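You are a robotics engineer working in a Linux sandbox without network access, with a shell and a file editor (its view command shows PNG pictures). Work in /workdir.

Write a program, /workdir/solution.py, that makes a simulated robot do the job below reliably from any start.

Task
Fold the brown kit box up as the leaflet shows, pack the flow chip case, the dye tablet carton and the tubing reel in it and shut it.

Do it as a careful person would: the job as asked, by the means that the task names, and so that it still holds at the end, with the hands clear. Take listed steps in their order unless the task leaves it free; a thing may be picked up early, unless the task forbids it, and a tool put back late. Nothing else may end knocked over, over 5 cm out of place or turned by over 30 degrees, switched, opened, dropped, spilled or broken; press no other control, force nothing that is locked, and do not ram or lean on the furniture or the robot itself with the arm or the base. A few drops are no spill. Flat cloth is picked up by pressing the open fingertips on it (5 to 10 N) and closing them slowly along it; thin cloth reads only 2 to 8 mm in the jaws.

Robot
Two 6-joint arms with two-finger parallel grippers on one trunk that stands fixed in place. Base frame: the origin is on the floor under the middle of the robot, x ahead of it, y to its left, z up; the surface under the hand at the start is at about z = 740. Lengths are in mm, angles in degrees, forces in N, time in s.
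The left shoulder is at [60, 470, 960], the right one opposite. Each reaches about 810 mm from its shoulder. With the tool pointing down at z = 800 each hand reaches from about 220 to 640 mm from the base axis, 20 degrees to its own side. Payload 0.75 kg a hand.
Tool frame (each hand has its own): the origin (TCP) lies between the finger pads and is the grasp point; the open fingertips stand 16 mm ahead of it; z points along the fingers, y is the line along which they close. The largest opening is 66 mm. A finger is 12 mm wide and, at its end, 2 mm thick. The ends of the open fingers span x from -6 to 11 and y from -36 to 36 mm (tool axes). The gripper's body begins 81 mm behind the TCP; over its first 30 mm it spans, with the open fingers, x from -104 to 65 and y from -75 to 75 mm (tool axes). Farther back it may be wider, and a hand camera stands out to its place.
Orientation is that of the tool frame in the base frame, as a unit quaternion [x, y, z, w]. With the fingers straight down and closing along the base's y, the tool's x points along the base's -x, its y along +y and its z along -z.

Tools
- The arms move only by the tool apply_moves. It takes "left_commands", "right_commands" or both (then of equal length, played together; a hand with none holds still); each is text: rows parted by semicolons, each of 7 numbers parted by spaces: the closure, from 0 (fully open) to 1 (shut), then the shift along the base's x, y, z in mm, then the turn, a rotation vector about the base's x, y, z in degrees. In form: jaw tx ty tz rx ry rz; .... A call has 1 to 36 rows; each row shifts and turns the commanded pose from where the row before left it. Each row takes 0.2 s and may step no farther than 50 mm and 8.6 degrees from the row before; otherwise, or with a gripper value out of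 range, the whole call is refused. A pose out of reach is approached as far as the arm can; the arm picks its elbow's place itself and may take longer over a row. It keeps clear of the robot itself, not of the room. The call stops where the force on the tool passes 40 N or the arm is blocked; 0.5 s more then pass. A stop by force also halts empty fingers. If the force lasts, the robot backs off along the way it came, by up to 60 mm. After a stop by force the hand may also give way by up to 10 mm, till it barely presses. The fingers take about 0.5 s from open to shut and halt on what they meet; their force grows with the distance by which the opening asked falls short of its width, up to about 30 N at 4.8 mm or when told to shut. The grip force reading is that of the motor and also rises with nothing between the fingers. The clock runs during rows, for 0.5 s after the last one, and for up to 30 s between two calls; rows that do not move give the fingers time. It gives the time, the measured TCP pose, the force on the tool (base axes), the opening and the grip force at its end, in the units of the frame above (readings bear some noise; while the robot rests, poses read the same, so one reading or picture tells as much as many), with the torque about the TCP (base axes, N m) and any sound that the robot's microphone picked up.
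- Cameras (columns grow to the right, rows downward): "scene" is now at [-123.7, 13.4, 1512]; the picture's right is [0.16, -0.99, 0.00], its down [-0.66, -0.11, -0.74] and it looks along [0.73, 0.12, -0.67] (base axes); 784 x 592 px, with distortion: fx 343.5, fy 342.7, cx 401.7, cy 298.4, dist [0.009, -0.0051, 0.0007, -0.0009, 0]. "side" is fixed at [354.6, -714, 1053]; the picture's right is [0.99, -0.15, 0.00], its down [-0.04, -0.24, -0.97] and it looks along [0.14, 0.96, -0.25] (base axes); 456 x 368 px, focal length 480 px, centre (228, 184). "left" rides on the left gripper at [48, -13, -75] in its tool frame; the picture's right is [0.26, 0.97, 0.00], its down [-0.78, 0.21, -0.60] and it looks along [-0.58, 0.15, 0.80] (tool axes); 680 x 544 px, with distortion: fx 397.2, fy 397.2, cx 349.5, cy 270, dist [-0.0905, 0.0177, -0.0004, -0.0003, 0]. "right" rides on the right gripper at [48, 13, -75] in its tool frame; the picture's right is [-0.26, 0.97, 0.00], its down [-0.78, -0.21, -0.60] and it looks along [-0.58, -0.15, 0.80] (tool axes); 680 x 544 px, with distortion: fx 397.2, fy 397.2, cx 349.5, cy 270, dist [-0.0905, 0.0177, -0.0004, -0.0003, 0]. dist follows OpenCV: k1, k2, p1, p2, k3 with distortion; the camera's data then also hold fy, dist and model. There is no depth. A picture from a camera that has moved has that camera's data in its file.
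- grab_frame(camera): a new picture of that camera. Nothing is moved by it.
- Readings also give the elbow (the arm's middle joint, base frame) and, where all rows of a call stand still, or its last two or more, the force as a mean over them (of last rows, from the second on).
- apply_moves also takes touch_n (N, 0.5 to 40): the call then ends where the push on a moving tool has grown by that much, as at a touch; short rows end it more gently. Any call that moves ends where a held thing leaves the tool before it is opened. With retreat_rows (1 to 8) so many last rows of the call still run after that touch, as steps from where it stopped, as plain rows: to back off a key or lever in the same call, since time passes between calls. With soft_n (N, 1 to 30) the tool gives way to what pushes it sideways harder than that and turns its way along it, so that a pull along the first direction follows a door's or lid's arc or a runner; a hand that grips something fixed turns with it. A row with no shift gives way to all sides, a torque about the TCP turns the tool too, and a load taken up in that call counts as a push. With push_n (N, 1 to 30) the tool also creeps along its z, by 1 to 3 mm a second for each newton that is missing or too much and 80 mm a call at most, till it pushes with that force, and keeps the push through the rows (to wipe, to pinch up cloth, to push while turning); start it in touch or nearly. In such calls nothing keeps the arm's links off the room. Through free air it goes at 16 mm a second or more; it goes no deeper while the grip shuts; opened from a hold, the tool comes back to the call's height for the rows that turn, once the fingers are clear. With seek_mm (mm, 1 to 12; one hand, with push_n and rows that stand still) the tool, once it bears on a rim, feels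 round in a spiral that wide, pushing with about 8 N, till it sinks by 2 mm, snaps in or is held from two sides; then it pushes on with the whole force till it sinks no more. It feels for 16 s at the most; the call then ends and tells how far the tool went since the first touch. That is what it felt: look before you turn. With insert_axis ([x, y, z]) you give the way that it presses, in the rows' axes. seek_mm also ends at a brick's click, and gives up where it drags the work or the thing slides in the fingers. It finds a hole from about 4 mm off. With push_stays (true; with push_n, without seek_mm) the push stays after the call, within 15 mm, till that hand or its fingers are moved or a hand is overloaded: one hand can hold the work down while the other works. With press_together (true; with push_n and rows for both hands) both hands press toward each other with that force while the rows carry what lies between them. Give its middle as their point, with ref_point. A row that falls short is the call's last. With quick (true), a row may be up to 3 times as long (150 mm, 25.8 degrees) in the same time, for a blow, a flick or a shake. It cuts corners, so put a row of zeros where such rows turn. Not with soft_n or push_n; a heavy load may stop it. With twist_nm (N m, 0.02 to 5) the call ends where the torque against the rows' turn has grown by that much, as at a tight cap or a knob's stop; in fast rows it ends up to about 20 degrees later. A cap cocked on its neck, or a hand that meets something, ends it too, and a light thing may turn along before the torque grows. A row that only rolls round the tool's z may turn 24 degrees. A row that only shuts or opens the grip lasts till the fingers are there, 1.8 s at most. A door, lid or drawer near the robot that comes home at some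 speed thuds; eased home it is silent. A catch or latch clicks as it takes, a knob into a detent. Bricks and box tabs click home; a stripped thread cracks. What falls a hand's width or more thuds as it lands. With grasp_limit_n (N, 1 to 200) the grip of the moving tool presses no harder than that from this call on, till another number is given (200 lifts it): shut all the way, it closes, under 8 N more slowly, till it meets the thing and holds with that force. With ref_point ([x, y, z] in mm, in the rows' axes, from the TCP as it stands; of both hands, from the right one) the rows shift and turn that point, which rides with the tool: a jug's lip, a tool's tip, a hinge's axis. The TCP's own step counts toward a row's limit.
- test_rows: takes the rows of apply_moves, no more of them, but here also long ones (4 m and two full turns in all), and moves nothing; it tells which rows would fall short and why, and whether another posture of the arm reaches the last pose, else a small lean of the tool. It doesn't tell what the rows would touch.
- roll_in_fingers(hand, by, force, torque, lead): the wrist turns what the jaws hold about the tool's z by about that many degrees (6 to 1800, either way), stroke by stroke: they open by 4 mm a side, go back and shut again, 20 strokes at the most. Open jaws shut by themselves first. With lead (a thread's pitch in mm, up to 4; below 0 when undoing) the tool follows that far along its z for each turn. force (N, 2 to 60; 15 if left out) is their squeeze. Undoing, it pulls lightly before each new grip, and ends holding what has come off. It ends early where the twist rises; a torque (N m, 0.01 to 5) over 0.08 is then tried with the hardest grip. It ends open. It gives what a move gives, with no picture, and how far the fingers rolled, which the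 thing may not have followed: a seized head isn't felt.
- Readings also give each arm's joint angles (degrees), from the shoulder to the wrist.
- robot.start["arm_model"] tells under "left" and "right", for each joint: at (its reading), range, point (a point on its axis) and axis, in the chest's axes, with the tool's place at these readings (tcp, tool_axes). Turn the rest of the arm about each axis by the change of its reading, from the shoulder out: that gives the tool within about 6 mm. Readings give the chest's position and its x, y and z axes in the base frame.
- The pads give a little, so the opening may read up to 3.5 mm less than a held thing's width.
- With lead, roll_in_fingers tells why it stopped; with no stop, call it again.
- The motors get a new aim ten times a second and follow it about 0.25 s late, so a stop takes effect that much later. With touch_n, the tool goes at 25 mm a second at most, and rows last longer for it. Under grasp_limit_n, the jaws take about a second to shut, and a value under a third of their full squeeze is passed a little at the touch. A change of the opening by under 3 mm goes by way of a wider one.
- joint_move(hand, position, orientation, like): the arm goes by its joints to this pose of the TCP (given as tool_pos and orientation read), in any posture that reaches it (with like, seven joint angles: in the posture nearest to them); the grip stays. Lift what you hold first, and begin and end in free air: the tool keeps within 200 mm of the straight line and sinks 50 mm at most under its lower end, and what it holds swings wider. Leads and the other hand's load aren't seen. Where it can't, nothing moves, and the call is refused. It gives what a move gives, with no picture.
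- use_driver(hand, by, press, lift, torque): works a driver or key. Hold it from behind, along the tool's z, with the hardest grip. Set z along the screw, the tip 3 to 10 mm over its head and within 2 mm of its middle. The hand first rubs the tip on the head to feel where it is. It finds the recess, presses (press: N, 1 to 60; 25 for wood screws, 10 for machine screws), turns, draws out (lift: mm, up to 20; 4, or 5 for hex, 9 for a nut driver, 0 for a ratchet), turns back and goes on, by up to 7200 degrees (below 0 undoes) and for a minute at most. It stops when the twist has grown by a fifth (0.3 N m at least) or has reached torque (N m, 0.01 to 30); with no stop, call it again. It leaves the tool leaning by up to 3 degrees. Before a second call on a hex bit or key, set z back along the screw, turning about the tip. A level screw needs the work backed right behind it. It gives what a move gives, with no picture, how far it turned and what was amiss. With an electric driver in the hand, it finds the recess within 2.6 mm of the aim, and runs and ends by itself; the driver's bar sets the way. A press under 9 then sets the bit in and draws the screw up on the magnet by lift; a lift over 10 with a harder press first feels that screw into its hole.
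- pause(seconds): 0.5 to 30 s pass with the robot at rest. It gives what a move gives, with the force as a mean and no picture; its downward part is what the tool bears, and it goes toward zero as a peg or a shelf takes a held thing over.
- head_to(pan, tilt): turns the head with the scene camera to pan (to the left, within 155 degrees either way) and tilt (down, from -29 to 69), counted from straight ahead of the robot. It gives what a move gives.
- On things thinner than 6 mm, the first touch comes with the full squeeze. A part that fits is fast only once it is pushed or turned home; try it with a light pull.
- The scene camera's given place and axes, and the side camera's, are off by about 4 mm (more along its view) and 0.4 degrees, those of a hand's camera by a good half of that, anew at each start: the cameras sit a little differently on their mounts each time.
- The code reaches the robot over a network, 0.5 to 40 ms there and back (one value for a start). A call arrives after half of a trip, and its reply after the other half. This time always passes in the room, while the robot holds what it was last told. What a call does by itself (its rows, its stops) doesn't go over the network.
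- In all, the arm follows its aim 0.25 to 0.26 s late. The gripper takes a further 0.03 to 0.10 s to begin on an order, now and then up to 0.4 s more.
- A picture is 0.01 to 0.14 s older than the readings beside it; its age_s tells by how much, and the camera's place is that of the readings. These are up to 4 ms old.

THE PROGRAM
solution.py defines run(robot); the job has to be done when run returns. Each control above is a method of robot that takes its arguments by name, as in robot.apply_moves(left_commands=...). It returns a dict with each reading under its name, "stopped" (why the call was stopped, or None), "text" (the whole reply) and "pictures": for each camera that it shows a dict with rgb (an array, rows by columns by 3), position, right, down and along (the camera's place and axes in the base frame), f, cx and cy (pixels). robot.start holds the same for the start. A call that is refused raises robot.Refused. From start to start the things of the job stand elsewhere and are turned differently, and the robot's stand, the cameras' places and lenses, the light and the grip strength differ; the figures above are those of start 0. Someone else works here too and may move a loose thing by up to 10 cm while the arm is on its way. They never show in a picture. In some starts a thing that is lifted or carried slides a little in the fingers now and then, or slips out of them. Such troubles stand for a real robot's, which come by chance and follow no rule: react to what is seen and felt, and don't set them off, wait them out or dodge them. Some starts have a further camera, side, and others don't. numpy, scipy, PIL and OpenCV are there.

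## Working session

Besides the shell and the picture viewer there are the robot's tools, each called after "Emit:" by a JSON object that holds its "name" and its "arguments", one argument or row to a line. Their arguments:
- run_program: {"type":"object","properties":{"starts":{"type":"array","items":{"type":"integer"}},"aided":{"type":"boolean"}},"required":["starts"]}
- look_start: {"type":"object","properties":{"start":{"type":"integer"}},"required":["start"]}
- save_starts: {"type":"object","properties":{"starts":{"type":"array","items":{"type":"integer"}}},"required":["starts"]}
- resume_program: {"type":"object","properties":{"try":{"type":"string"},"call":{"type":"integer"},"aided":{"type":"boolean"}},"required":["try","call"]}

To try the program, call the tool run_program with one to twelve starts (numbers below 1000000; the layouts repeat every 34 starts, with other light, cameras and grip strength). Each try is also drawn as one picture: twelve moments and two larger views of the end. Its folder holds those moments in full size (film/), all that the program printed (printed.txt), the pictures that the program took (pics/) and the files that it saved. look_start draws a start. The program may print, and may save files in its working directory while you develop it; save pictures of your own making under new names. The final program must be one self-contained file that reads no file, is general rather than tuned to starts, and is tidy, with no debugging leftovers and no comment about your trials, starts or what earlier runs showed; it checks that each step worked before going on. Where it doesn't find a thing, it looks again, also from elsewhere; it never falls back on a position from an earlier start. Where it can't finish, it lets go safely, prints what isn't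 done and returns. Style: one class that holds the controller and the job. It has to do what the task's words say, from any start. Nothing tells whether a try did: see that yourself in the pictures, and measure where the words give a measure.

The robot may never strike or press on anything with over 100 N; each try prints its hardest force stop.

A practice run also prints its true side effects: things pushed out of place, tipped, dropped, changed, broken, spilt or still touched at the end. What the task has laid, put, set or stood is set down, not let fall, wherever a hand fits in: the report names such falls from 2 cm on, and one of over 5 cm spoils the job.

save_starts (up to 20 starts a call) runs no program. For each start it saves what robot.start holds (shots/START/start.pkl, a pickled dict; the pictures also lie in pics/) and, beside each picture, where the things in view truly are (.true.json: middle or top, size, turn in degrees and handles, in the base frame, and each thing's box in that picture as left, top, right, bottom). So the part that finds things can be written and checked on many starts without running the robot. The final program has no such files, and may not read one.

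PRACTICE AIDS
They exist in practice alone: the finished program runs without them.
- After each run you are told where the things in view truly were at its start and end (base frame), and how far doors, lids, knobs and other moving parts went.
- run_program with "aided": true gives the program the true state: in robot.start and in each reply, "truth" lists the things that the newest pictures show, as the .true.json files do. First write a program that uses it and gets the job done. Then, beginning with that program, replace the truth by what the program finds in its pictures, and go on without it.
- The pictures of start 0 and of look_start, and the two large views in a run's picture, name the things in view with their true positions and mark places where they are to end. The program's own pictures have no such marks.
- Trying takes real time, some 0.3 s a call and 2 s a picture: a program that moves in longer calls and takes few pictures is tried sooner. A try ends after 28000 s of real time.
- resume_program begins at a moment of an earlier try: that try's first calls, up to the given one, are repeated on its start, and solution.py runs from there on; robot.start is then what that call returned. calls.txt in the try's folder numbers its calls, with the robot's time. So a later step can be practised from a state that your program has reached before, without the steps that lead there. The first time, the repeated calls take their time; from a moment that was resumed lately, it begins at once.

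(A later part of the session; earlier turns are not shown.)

Emit:
{"name": "run_program", "arguments": {
  "starts": [14,15,16,17,18,20],
  "aided": true
}}

```text
start 14: the program ran to its end; ended at 2231 s after 1053 calls; force stops 0; side effects: none; picture: runs/056_start14/film.png
truly, at the start (base frame, mm): brown kit box middle [468.0, 54.0, 741.0], turned -174.0 degrees; flow chip case middle [517.0, 297.0, 749.0], turned -171.0 degrees; brown kit box inside top [468.0, 52.0, 743.0], turned -174.0 degrees; dye tablet carton middle [362.0, 295.0, 749.0], turned 179.0 degrees; tubing reel middle [574.0, -363.0, 749.0], turned 126.0 degrees; brown kit box right front ear middle [350.0, 144.0, 741.0], turned to -0.0 degrees (shut 90.0, open 0.0); brown kit box inner wall middle [451.0, 212.0, 741.0], turned to -0.0 degrees (shut 90.0, open 0.0); brown kit box wall top middle [454.0, 184.0, 741.0], turned to -0.0 degrees (shut 90.0, open 0.0); brown kit box front wall middle [457.0, 155.0, 741.0], turned to -0.0 degrees (shut 90.0, open 0.0); brown kit box right lid wing middle [393.0, -158.0, 741.0], turned to 0.0 degrees (shut 90.0, open 0.0); brown kit box right back ear middle [372.0, -59.0, 741.0], turned to 0.0 degrees (shut 90.0, open 0.0); brown kit box right side middle [361.0, 43.0, 741.0], turned to -0.0 degrees (shut 90.0, open 0.0); brown kit box lid middle [489.0, -144.0, 741.0], turned to 0.0 degrees (shut 90.0, open 0.0); brown kit box back wall middle [478.0, -48.0, 741.0], turned to -0.0 degrees (shut 90.0, open 0.0); brown kit box left front ear middle [563.0, 167.0, 741.0], turned to -0.0 degrees (shut 90.0, open 0.0); brown kit box lid flap middle [498.0, -236.0, 741.0], turned to 0.0 degrees (shut 90.0, open 0.0)
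truly, at the end (base frame, mm): brown kit box middle [392.0, 63.0, 741.0], turned -180.0 degrees; flow chip case middle [358.0, 67.0, 752.0], turned 90.0 degrees; brown kit box inside top [392.0, 61.0, 743.0], turned -180.0 degrees; dye tablet carton middle [426.0, 95.0, 752.0], turned 5.0 degrees; tubing reel middle [421.0, 34.0, 752.0], turned -3.0 degrees; brown kit box lid flap middle [392.0, -73.0, 929.0], turned to 68.6 degrees (shut 90.0, open 0.0); brown kit box wall top middle [392.0, 136.0, 793.0], turned to 87.5 degrees (shut 90.0, open 0.0); brown kit box right front ear middle [339.0, 136.0, 767.0], turned to 89.6 degrees (shut 90.0, open 0.0); brown kit box front wall middle [392.0, 139.0, 767.0], turned to 89.4 degrees (shut 90.0, open 0.0); brown kit box lid middle [392.0, -69.0, 847.0], turned to 26.7 degrees (shut 90.0, open 0.0); brown kit box inner wall middle [392.0, 132.0, 768.0], turned to 91.7 degrees (shut 90.0, open 0.0); brown kit box right lid wing middle [316.0, -52.0, 856.0], turned to 93.3 degrees (shut 90.0, open 0.0); brown kit box left front ear middle [445.0, 136.0, 767.0], turned to 89.6 degrees (shut 90.0, open 0.0); brown kit box left lid wing middle [468.0, -51.0, 856.0], turned to 94.2 degrees (shut 90.0, open 0.0); brown kit box right side middle [310.0, 62.0, 767.0], turned to 89.1 degrees (shut 90.0, open 0.0); brown kit box left side middle [474.0, 63.0, 767.0], turned to 89.1 degrees (shut 90.0, open 0.0)
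truly, parts that move: brown kit box right front ear turns from 90 (shut) to 0 (open) degrees: -0 at the start, -21.1 to 151.8 on the way, 89.6 at the end; brown kit box inner wall turns from 90 (shut) to 0 (open) degrees: -0 at the start, -0 to 100.7 on the way, 91.7 at the end; brown kit box wall top turns from 90 (shut) to 0 (open) degrees: -0 at the start, -0.1 to 96.1 on the way, 87.5 at the end; brown kit box front wall turns from 90 (shut) to 0 (open) degrees: -0 at the start, -0.3 to 92 on the way, 89.4 at the end; brown kit box right lid wing turns from 90 (shut) to 0 (open) degrees: 0 at the start, -0.4 to 158.1 on the way, 93.3 at the end; brown kit box right back ear turns from 90 (shut) to 0 (open) degrees: 0 at the start, -21.1 to 161.4 on the way, 94.3 at the end; brown kit box right side turns from 90 (shut) to 0 (open) degrees: -0 at the start, -0 to 143.8 on the way, 89.1 at the end; brown kit box lid turns from 90 (shut) to 0 (open) degrees: 0 at the start, 0 to 74 on the way, 26.7 at the end
EXCEPTION

start 15: the program ran to its end; ended at 2265 s after 1076 calls; force stops 1, the hardest at 40 N; side effects: none; picture: runs/056_start15/film.png
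truly, at the start (base frame, mm): brown kit box middle [469.0, -25.0, 741.0], turned -169.0 degrees; flow chip case middle [642.0, 176.0, 749.0], turned -15.0 degrees; brown kit box inside top [469.0, -27.0, 743.0], turned -169.0 degrees; dye tablet carton middle [427.0, 284.0, 749.0], turned -71.0 degrees; tubing reel middle [619.0, -429.0, 749.0], turned 147.0 degrees; brown kit box right front ear middle [344.0, 54.0, 741.0], turned to -0.0 degrees (shut 90.0, open 0.0); brown kit box inner wall middle [438.0, 131.0, 741.0], turned to -0.0 degrees (shut 90.0, open 0.0); brown kit box wall top middle [444.0, 103.0, 741.0], turned to -0.0 degrees (shut 90.0, open 0.0); brown kit box front wall middle [449.0, 75.0, 741.0], turned to -0.0 degrees (shut 90.0, open 0.0); brown kit box right side middle [364.0, -46.0, 741.0], turned to -0.0 degrees (shut 90.0, open 0.0); brown kit box right back ear middle [384.0, -146.0, 741.0], turned to 0.0 degrees (shut 90.0, open 0.0); brown kit box left front ear middle [554.0, 96.0, 741.0], turned to -0.0 degrees (shut 90.0, open 0.0); brown kit box right lid wing middle [414.0, -243.0, 741.0], turned to 0.0 degrees (shut 90.0, open 0.0); brown kit box back wall middle [489.0, -126.0, 741.0], turned to -0.0 degrees (shut 90.0, open 0.0); brown kit box lid middle [508.0, -221.0, 741.0], turned to 0.0 degrees (shut 90.0, open 0.0); brown kit box left side middle [574.0, -5.0, 741.0], turned to -0.0 degrees (shut 90.0, open 0.0)
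truly, at the end (base frame, mm): brown kit box middle [391.0, 63.0, 741.0], turned -180.0 degrees; flow chip case middle [358.0, 84.0, 752.0], turned -90.0 degrees; brown kit box inside top [391.0, 62.0, 743.0], turned -180.0 degrees; dye tablet carton middle [424.0, 97.0, 752.0], turned 6.0 degrees; tubing reel middle [420.0, 51.0, 752.0], turned 142.0 degrees; brown kit box wall top middle [391.0, 137.0, 793.0], turned to 88.7 degrees (shut 90.0, open 0.0); brown kit box lid flap middle [392.0, -46.0, 932.0], turned to 65.2 degrees (shut 90.0, open 0.0); brown kit box right front ear middle [338.0, 136.0, 767.0], turned to 89.6 degrees (shut 90.0, open 0.0); brown kit box front wall middle [391.0, 140.0, 767.0], turned to 89.4 degrees (shut 90.0, open 0.0); brown kit box inner wall middle [391.0, 133.0, 767.0], turned to 90.5 degrees (shut 90.0, open 0.0); brown kit box left front ear middle [443.0, 137.0, 767.0], turned to 89.6 degrees (shut 90.0, open 0.0); brown kit box lid middle [392.0, -56.0, 851.0], turned to 35.5 degrees (shut 90.0, open 0.0); brown kit box right lid wing middle [316.0, -37.0, 856.0], turned to 93.3 degrees (shut 90.0, open 0.0); brown kit box left lid wing middle [468.0, -36.0, 856.0], turned to 91.7 degrees (shut 90.0, open 0.0); brown kit box right side middle [309.0, 63.0, 767.0], turned to 89.2 degrees (shut 90.0, open 0.0); brown kit box left side middle [473.0, 64.0, 767.0], turned to 89.2 degrees (shut 90.0, open 0.0)
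truly, parts that move: brown kit box right front ear turns from 90 (shut) to 0 (open) degrees: -0 at the start, -21.3 to 153.9 on the way, 89.6 at the end; brown kit box inner wall turns from 90 (shut) to 0 (open) degrees: -0 at the start, -0 to 101.8 on the way, 90.5 at the end; brown kit box wall top turns from 90 (shut) to 0 (open) degrees: -0 at the start, -0.1 to 97 on the way, 88.7 at the end; brown kit box front wall turns from 90 (shut) to 0 (open) degrees: -0 at the start, -0.2 to 91.6 on the way, 89.4 at the end; brown kit box right side turns from 90 (shut) to 0 (open) degrees: -0 at the start, -0 to 143.9 on the way, 89.2 at the end; brown kit box right back ear turns from 90 (shut) to 0 (open) degrees: 0 at the start, -21.3 to 158.9 on the way, 93.4 at the end; brown kit box left front ear turns from 90 (shut) to 0 (open) degrees: -0 at the start, -8.1 to 151.9 on the way, 89.6 at the end; brown kit box right lid wing turns from 90 (shut) to 0 (open) degrees: 0 at the start, 0 to 157.5 on the way, 93.3 at the end
Setback: a move ended early: stopped in row 6 (left hand): the force on the tool passed its limit at 40 N (the readings are from after the stop); the commanded pose is now the measured one
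EXCEPTION

start 16: the program ran to its end; ended at 1107 s after 546 calls; force stops 0; side effects: none; picture: runs/056_start16/film.png
truly, at the start (base frame, mm): brown kit box middle [348.0, 130.0, 741.0], turned 154.0 degrees; flow chip case middle [569.0, 272.0, 749.0], turned -50.0 degrees; brown kit box inside top [347.0, 129.0, 743.0], turned 154.0 degrees; dye tablet carton middle [346.0, 414.0, 749.0], turned 8.0 degrees; tubing reel middle [565.0, -316.0, 749.0], turned -107.0 degrees; brown kit box lid middle [261.0, -49.0, 741.0], turned to -0.0 degrees (shut 90.0, open 0.0); brown kit box back wall middle [303.0, 38.0, 741.0], turned to -0.0 degrees (shut 90.0, open 0.0); brown kit box left lid wing middle [346.0, -94.0, 741.0], turned to 0.0 degrees (shut 90.0, open 0.0); brown kit box left back ear middle [400.0, -8.0, 741.0], turned to 0.0 degrees (shut 90.0, open 0.0); brown kit box right lid wing middle [173.0, -10.0, 741.0], turned to 0.0 degrees (shut 90.0, open 0.0); brown kit box lid flap middle [220.0, -132.0, 741.0], turned to 0.0 degrees (shut 90.0, open 0.0); brown kit box right back ear middle [207.0, 85.0, 741.0], turned to 0.0 degrees (shut 90.0, open 0.0); brown kit box inner wall middle [418.0, 274.0, 741.0], turned to -0.0 degrees (shut 90.0, open 0.0); brown kit box left side middle [444.0, 83.0, 741.0], turned to -0.0 degrees (shut 90.0, open 0.0); brown kit box wall top middle [405.0, 248.0, 741.0], turned to -0.0 degrees (shut 90.0, open 0.0); brown kit box right side middle [252.0, 177.0, 741.0], turned to -0.0 degrees (shut 90.0, open 0.0)
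truly, at the end (base frame, mm): brown kit box middle [413.0, 65.0, 741.0], turned 175.0 degrees; flow chip case middle [530.0, 339.0, 749.0], turned 24.0 degrees; brown kit box inside top [413.0, 63.0, 743.0], turned 175.0 degrees; dye tablet carton middle [346.0, 414.0, 749.0], turned 8.0 degrees; tubing reel middle [565.0, -316.0, 749.0], turned -107.0 degrees; brown kit box lid flap middle [389.0, -219.0, 788.0], turned to 0.8 degrees (shut 90.0, open 0.0); brown kit box inner wall middle [427.0, 224.0, 742.0], turned to 0.8 degrees (shut 90.0, open 0.0); brown kit box right front ear middle [365.0, 144.0, 770.0], turned to 87.7 degrees (shut 90.0, open 0.0); brown kit box wall top middle [425.0, 196.0, 742.0], turned to 0.6 degrees (shut 90.0, open 0.0); brown kit box front wall middle [422.0, 167.0, 742.0], turned to 0.0 degrees (shut 90.0, open 0.0); brown kit box lid middle [396.0, -131.0, 762.0], turned to 16.4 degrees (shut 90.0, open 0.0); brown kit box right lid wing middle [300.0, -126.0, 763.0], turned to 0.3 degrees (shut 90.0, open 0.0); brown kit box left front ear middle [476.0, 134.0, 771.0], turned to 88.4 degrees (shut 90.0, open 0.0); brown kit box left lid wing middle [492.0, -142.0, 763.0], turned to 0.1 degrees (shut 90.0, open 0.0); brown kit box right side middle [330.0, 72.0, 767.0], turned to 84.3 degrees (shut 90.0, open 0.0); brown kit box right back ear middle [317.0, -29.0, 766.0], turned to -7.9 degrees (shut 90.0, open 0.0)
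truly, parts that move: brown kit box lid turns from 90 (shut) to 0 (open) degrees: -0 at the start, -0 to 69.8 on the way, 16.4 at the end; brown kit box back wall turns from 90 (shut) to 0 (open) degrees: -0 at the start, -3 to 0.2 on the way, -0 at the end; brown kit box left lid wing turns from 90 (shut) to 0 (open) degrees: 0 at the start, 0 to 0.2 on the way, 0.1 at the end; brown kit box left back ear turns from 90 (shut) to 0 (open) degrees: 0 at the start, -6.5 to 0.1 on the way, -0.6 at the end; brown kit box right lid wing turns from 90 (shut) to 0 (open) degrees: 0 at the start, 0 to 0.4 on the way, 0.3 at the end; brown kit box lid flap turns from 90 (shut) to 0 (open) degrees: 0 at the start, 0 to 4.6 on the way, 0.8 at the end; brown kit box right back ear turns from 90 (shut) to 0 (open) degrees: 0 at the start, -20.8 to 0.1 on the way, -7.9 at the end; brown kit box inner wall turns from 90 (shut) to 0 (open) degrees: -0 at the start, -0.1 to 9.5 on the way, 0.8 at the end
EXCEPTION

start 17: the program ran to its end; ended at 2134 s after 1012 calls; force stops 0; side effects: none; picture: runs/056_start17/film.png
truly, at the start (base frame, mm): brown kit box middle [399.0, 62.0, 741.0], turned -166.0 degrees; flow chip case middle [298.0, 317.0, 749.0], turned -8.0 degrees; brown kit box inside top [399.0, 60.0, 743.0], turned -166.0 degrees; dye tablet carton middle [571.0, 390.0, 749.0], turned -29.0 degrees; tubing reel middle [479.0, -303.0, 749.0], turned 74.0 degrees; brown kit box inner wall middle [359.0, 216.0, 741.0], turned to -0.0 degrees (shut 90.0, open 0.0); brown kit box wall top middle [366.0, 189.0, 741.0], turned to -0.0 degrees (shut 90.0, open 0.0); brown kit box front wall middle [373.0, 161.0, 741.0], turned to -0.0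 degrees (shut 90.0, open 0.0); brown kit box left front ear middle [477.0, 187.0, 741.0], turned to -0.0 degrees (shut 90.0, open 0.0); brown kit box right back ear middle [320.0, -64.0, 741.0], turned to 0.0 degrees (shut 90.0, open 0.0); brown kit box right side middle [295.0, 35.0, 741.0], turned to -0.0 degrees (shut 90.0, open 0.0); brown kit box right lid wing middle [355.0, -159.0, 741.0], turned to 0.0 degrees (shut 90.0, open 0.0); brown kit box back wall middle [424.0, -38.0, 741.0], turned to -0.0 degrees (shut 90.0, open 0.0); brown kit box right front ear middle [269.0, 134.0, 741.0], turned to -0.0 degrees (shut 90.0, open 0.0); brown kit box lid middle [448.0, -132.0, 741.0], turned to 0.0 degrees (shut 90.0, open 0.0); brown kit box left side middle [502.0, 88.0, 741.0], turned to -0.0 degrees (shut 90.0, open 0.0)
truly, at the end (base frame, mm): brown kit box middle [388.0, 59.0, 741.0], turned 180.0 degrees; flow chip case middle [346.0, 83.0, 752.0], turned 87.0 degrees; brown kit box inside top [388.0, 57.0, 743.0], turned 180.0 degrees; dye tablet carton middle [419.0, 89.0, 752.0], turned -1.0 degrees; tubing reel middle [412.0, 45.0, 752.0], turned 66.0 degrees; brown kit box wall top middle [388.0, 132.0, 793.0], turned to 86.4 degrees (shut 90.0, open 0.0); brown kit box lid flap middle [387.0, -51.0, 931.0], turned to 68.3 degrees (shut 90.0, open 0.0); brown kit box right front ear middle [336.0, 132.0, 767.0], turned to 89.6 degrees (shut 90.0, open 0.0); brown kit box front wall middle [388.0, 136.0, 767.0], turned to 89.4 degrees (shut 90.0, open 0.0); brown kit box inner wall middle [388.0, 129.0, 768.0], turned to 92.8 degrees (shut 90.0, open 0.0); brown kit box lid middle [387.0, -61.0, 850.0], turned to 35.6 degrees (shut 90.0, open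 0.0); brown kit box left front ear middle [441.0, 132.0, 767.0], turned to 89.6 degrees (shut 90.0, open 0.0); brown kit box right lid wing middle [311.0, -41.0, 856.0], turned to 92.3 degrees (shut 90.0, open 0.0); brown kit box left lid wing middle [463.0, -42.0, 856.0], turned to 94.9 degrees (shut 90.0, open 0.0); brown kit box right side middle [306.0, 59.0, 767.0], turned to 89.1 degrees (shut 90.0, open 0.0); brown kit box left side middle [470.0, 58.0, 767.0], turned to 89.1 degrees (shut 90.0, open 0.0)
truly, parts that move: brown kit box inner wall turns from 90 (shut) to 0 (open) degrees: -0 at the start, -0 to 103.8 on the way, 92.8 at the end; brown kit box wall top turns from 90 (shut) to 0 (open) degrees: -0 at the start, -0.1 to 97.1 on the way, 86.4 at the end; brown kit box front wall turns from 90 (shut) to 0 (open) degrees: -0 at the start, -0.1 to 91 on the way, 89.4 at the end; brown kit box left front ear turns from 90 (shut) to 0 (open) degrees: -0 at the start, -9.9 to 145.8 on the way, 89.6 at the end; brown kit box right back ear turns from 90 (shut) to 0 (open) degrees: 0 at the start, -17.4 to 156.4 on the way, 91.9 at the end; brown kit box right side turns from 90 (shut) to 0 (open) degrees: -0 at the start, -0 to 142.5 on the way, 89.1 at the end; brown kit box right lid wing turns from 90 (shut) to 0 (open) degrees: 0 at the start, -0.2 to 155.9 on the way, 92.3 at the end; brown kit box back wall turns from 90 (shut) to 0 (open) degrees: -0 at the start, -3 to 91.3 on the way, 47.6 at the end
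EXCEPTION

start 18: the program ran to its end; ended at 2240 s after 1036 calls; force stops 0; side effects: none; picture: runs/056_start18/film.png
truly, at the start (base frame, mm): brown kit box middle [370.0, -55.0, 741.0], turned -156.0 degrees; flow chip case middle [583.0, 93.0, 749.0], turned -33.0 degrees; brown kit box inside top [371.0, -57.0, 743.0], turned -156.0 degrees; dye tablet carton middle [578.0, 195.0, 749.0], turned -177.0 degrees; tubing reel middle [324.0, -356.0, 749.0], turned -58.0 degrees; brown kit box left front ear middle [425.0, 82.0, 741.0], turned to -0.0 degrees (shut 90.0, open 0.0); brown kit box inner wall middle [304.0, 90.0, 741.0], turned to -0.0 degrees (shut 90.0, open 0.0); brown kit box right back ear middle [315.0, -192.0, 741.0], turned to 0.0 degrees (shut 90.0, open 0.0); brown kit box wall top middle [316.0, 64.0, 741.0], turned to -0.0 degrees (shut 90.0, open 0.0); brown kit box back wall middle [412.0, -149.0, 741.0], turned to -0.0 degrees (shut 90.0, open 0.0); brown kit box right lid wing middle [366.0, -280.0, 741.0], turned to 0.0 degrees (shut 90.0, open 0.0); brown kit box front wall middle [328.0, 38.0, 741.0], turned to -0.0 degrees (shut 90.0, open 0.0); brown kit box lid middle [452.0, -237.0, 741.0], turned to 0.0 degrees (shut 90.0, open 0.0); brown kit box right side middle [272.0, -100.0, 741.0], turned to -0.0 degrees (shut 90.0, open 0.0); brown kit box left side middle [468.0, -11.0, 741.0], turned to -0.0 degrees (shut 90.0, open 0.0); brown kit box lid flap middle [490.0, -321.0, 741.0], turned to 0.0 degrees (shut 90.0, open 0.0)
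truly, at the end (base frame, mm): brown kit box middle [393.0, 59.0, 741.0], turned 179.0 degrees; flow chip case middle [364.0, 61.0, 752.0], turned -86.0 degrees; brown kit box inside top [393.0, 57.0, 743.0], turned 179.0 degrees; dye tablet carton middle [429.0, 89.0, 752.0], turned -177.0 degrees; tubing reel middle [428.0, 18.0, 752.0], turned 139.0 degrees; brown kit box wall top middle [393.0, 132.0, 793.0], turned to 89.0 degrees (shut 90.0, open 0.0); brown kit box lid flap middle [392.0, -58.0, 931.0], turned to 68.5 degrees (shut 90.0, open 0.0); brown kit box right front ear middle [341.0, 133.0, 767.0], turned to 89.6 degrees (shut 90.0, open 0.0); brown kit box front wall middle [393.0, 136.0, 767.0], turned to 89.4 degrees (shut 90.0, open 0.0); brown kit box inner wall middle [393.0, 128.0, 767.0], turned to 90.2 degrees (shut 90.0, open 0.0); brown kit box lid middle [391.0, -64.0, 850.0], turned to 33.3 degrees (shut 90.0, open 0.0); brown kit box left front ear middle [446.0, 132.0, 767.0], turned to 89.6 degrees (shut 90.0, open 0.0); brown kit box right lid wing middle [316.0, -45.0, 856.0], turned to 94.7 degrees (shut 90.0, open 0.0); brown kit box left lid wing middle [468.0, -46.0, 856.0], turned to 92.0 degrees (shut 90.0, open 0.0); brown kit box right side middle [311.0, 60.0, 767.0], turned to 89.2 degrees (shut 90.0, open 0.0); brown kit box left side middle [475.0, 58.0, 767.0], turned to 89.2 degrees (shut 90.0, open 0.0)
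truly, parts that move: brown kit box left front ear turns from 90 (shut) to 0 (open) degrees: -0 at the start, -11.3 to 152.6 on the way, 89.6 at the end; brown kit box inner wall turns from 90 (shut) to 0 (open) degrees: -0 at the start, -0 to 100.5 on the way, 90.2 at the end; brown kit box right back ear turns from 90 (shut) to 0 (open) degrees: 0 at the start, -18.3 to 154.1 on the way, 90.6 at the end; brown kit box wall top turns from 90 (shut) to 0 (open) degrees: -0 at the start, -0.1 to 97.4 on the way, 89 at the end; brown kit box back wall turns from 90 (shut) to 0 (open) degrees: -0 at the start, -3.1 to 90.9 on the way, 47.2 at the end; brown kit box right lid wing turns from 90 (shut) to 0 (open) degrees: 0 at the start, -0.3 to 159.7 on the way, 94.7 at the end; brown kit box front wall turns from 90 (shut) to 0 (open) degrees: -0 at the start, -0.2 to 91.7 on the way, 89.4 at the end; brown kit box lid turns from 90 (shut) to 0 (open) degrees: 0 at the start, 0 to 73.4 on the way, 33.3 at the end
EXCEPTION

start 20: the program ran to its end; ended at 2165 s after 1023 calls; force stops 0; side effects: none; picture: runs/056_start20/film.png
truly, at the start (base frame, mm): brown kit box middle [430.0, 89.0, 741.0], turned -177.0 degrees; flow chip case middle [652.0, 282.0, 749.0], turned 77.0 degrees; brown kit box inside top [430.0, 87.0, 743.0], turned -177.0 degrees; dye tablet carton middle [567.0, 323.0, 749.0], turned 111.0 degrees; tubing reel middle [606.0, -294.0, 749.0], turned 89.0 degrees; brown kit box right back ear middle [327.0, -18.0, 741.0], turned to 0.0 degrees (shut 90.0, open 0.0); brown kit box right front ear middle [318.0, 186.0, 741.0], turned to -0.0 degrees (shut 90.0, open 0.0); brown kit box right lid wing middle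 [343.0, -118.0, 741.0], turned to 0.0 degrees (shut 90.0, open 0.0); brown kit box right side middle [323.0, 84.0, 741.0], turned to -0.0 degrees (shut 90.0, open 0.0); brown kit box front wall middle [425.0, 191.0, 741.0], turned to -0.0 degrees (shut 90.0, open 0.0); brown kit box back wall middle [434.0, -14.0, 741.0], turned to -0.0 degrees (shut 90.0, open 0.0); brown kit box wall top middle [424.0, 220.0, 741.0], turned to -0.0 degrees (shut 90.0, open 0.0); brown kit box inner wall middle [423.0, 248.0, 741.0], turned to -0.0 degrees (shut 90.0, open 0.0); brown kit box lid middle [439.0, -111.0, 741.0], turned to 0.0 degrees (shut 90.0, open 0.0); brown kit box lid flap middle [443.0, -203.0, 741.0], turned to 0.0 degrees (shut 90.0, open 0.0); brown kit box left front ear middle [532.0, 196.0, 741.0], turned to -0.0 degrees (shut 90.0, open 0.0)
truly, at the end (base frame, mm): brown kit box middle [389.0, 63.0, 741.0], turned -179.0 degrees; flow chip case middle [354.0, 87.0, 752.0], turned -91.0 degrees; brown kit box inside top [389.0, 61.0, 743.0], turned -179.0 degrees; dye tablet carton middle [421.0, 95.0, 752.0], turned -179.0 degrees; tubing reel middle [413.0, 50.0, 752.0], turned -109.0 degrees; brown kit box lid flap middle [390.0, -66.0, 930.0], turned to 67.9 degrees (shut 90.0, open 0.0); brown kit box wall top middle [388.0, 136.0, 793.0], turned to 85.1 degrees (shut 90.0, open 0.0); brown kit box right front ear middle [335.0, 136.0, 768.0], turned to 89.6 degrees (shut 90.0, open 0.0); brown kit box front wall middle [388.0, 140.0, 767.0], turned to 89.5 degrees (shut 90.0, open 0.0); brown kit box inner wall middle [388.0, 133.0, 768.0], turned to 94.1 degrees (shut 90.0, open 0.0); brown kit box lid middle [390.0, -66.0, 848.0], turned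 to 29.6 degrees (shut 90.0, open 0.0); brown kit box left front ear middle [440.0, 137.0, 768.0], turned to 89.6 degrees (shut 90.0, open 0.0); brown kit box right lid wing middle [314.0, -49.0, 856.0], turned to 92.6 degrees (shut 90.0, open 0.0); brown kit box left lid wing middle [466.0, -47.0, 856.0], turned to 93.0 degrees (shut 90.0, open 0.0); brown kit box right side middle [307.0, 62.0, 767.0], turned to 89.0 degrees (shut 90.0, open 0.0); brown kit box left side middle [471.0, 64.0, 767.0], turned to 89.0 degrees (shut 90.0, open 0.0)
truly, parts that move: brown kit box right back ear turns from 90 (shut) to 0 (open) degrees: 0 at the start, -19.2 to 163 on the way, 96 at the end; brown kit box right front ear turns from 90 (shut) to 0 (open) degrees: -0 at the start, -19.3 to 152.6 on the way, 89.6 at the end; brown kit box right lid wing turns from 90 (shut) to 0 (open) degrees: 0 at the start, 0 to 156.4 on the way, 92.6 at the end; brown kit box right side turns from 90 (shut) to 0 (open) degrees: -0 at the start, -0 to 143.1 on the way, 89 at the end; brown kit box front wall turns from 90 (shut) to 0 (open) degrees: -0 at the start, -0.4 to 91.9 on the way, 89.5 at the end; brown kit box back wall turns from 90 (shut) to 0 (open) degrees: -0 at the start, -3.5 to 91.3 on the way, 46.4 at the end; brown kit box wall top turns from 90 (shut) to 0 (open) degrees: -0 at the start, -0.1 to 97.2 on the way, 85.1 at the end; brown kit box inner wall turns from 90 (shut) to 0 (open) degrees: -0 at the start, -0 to 102.4 on the way, 94.1 at the end
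EXCEPTION
```

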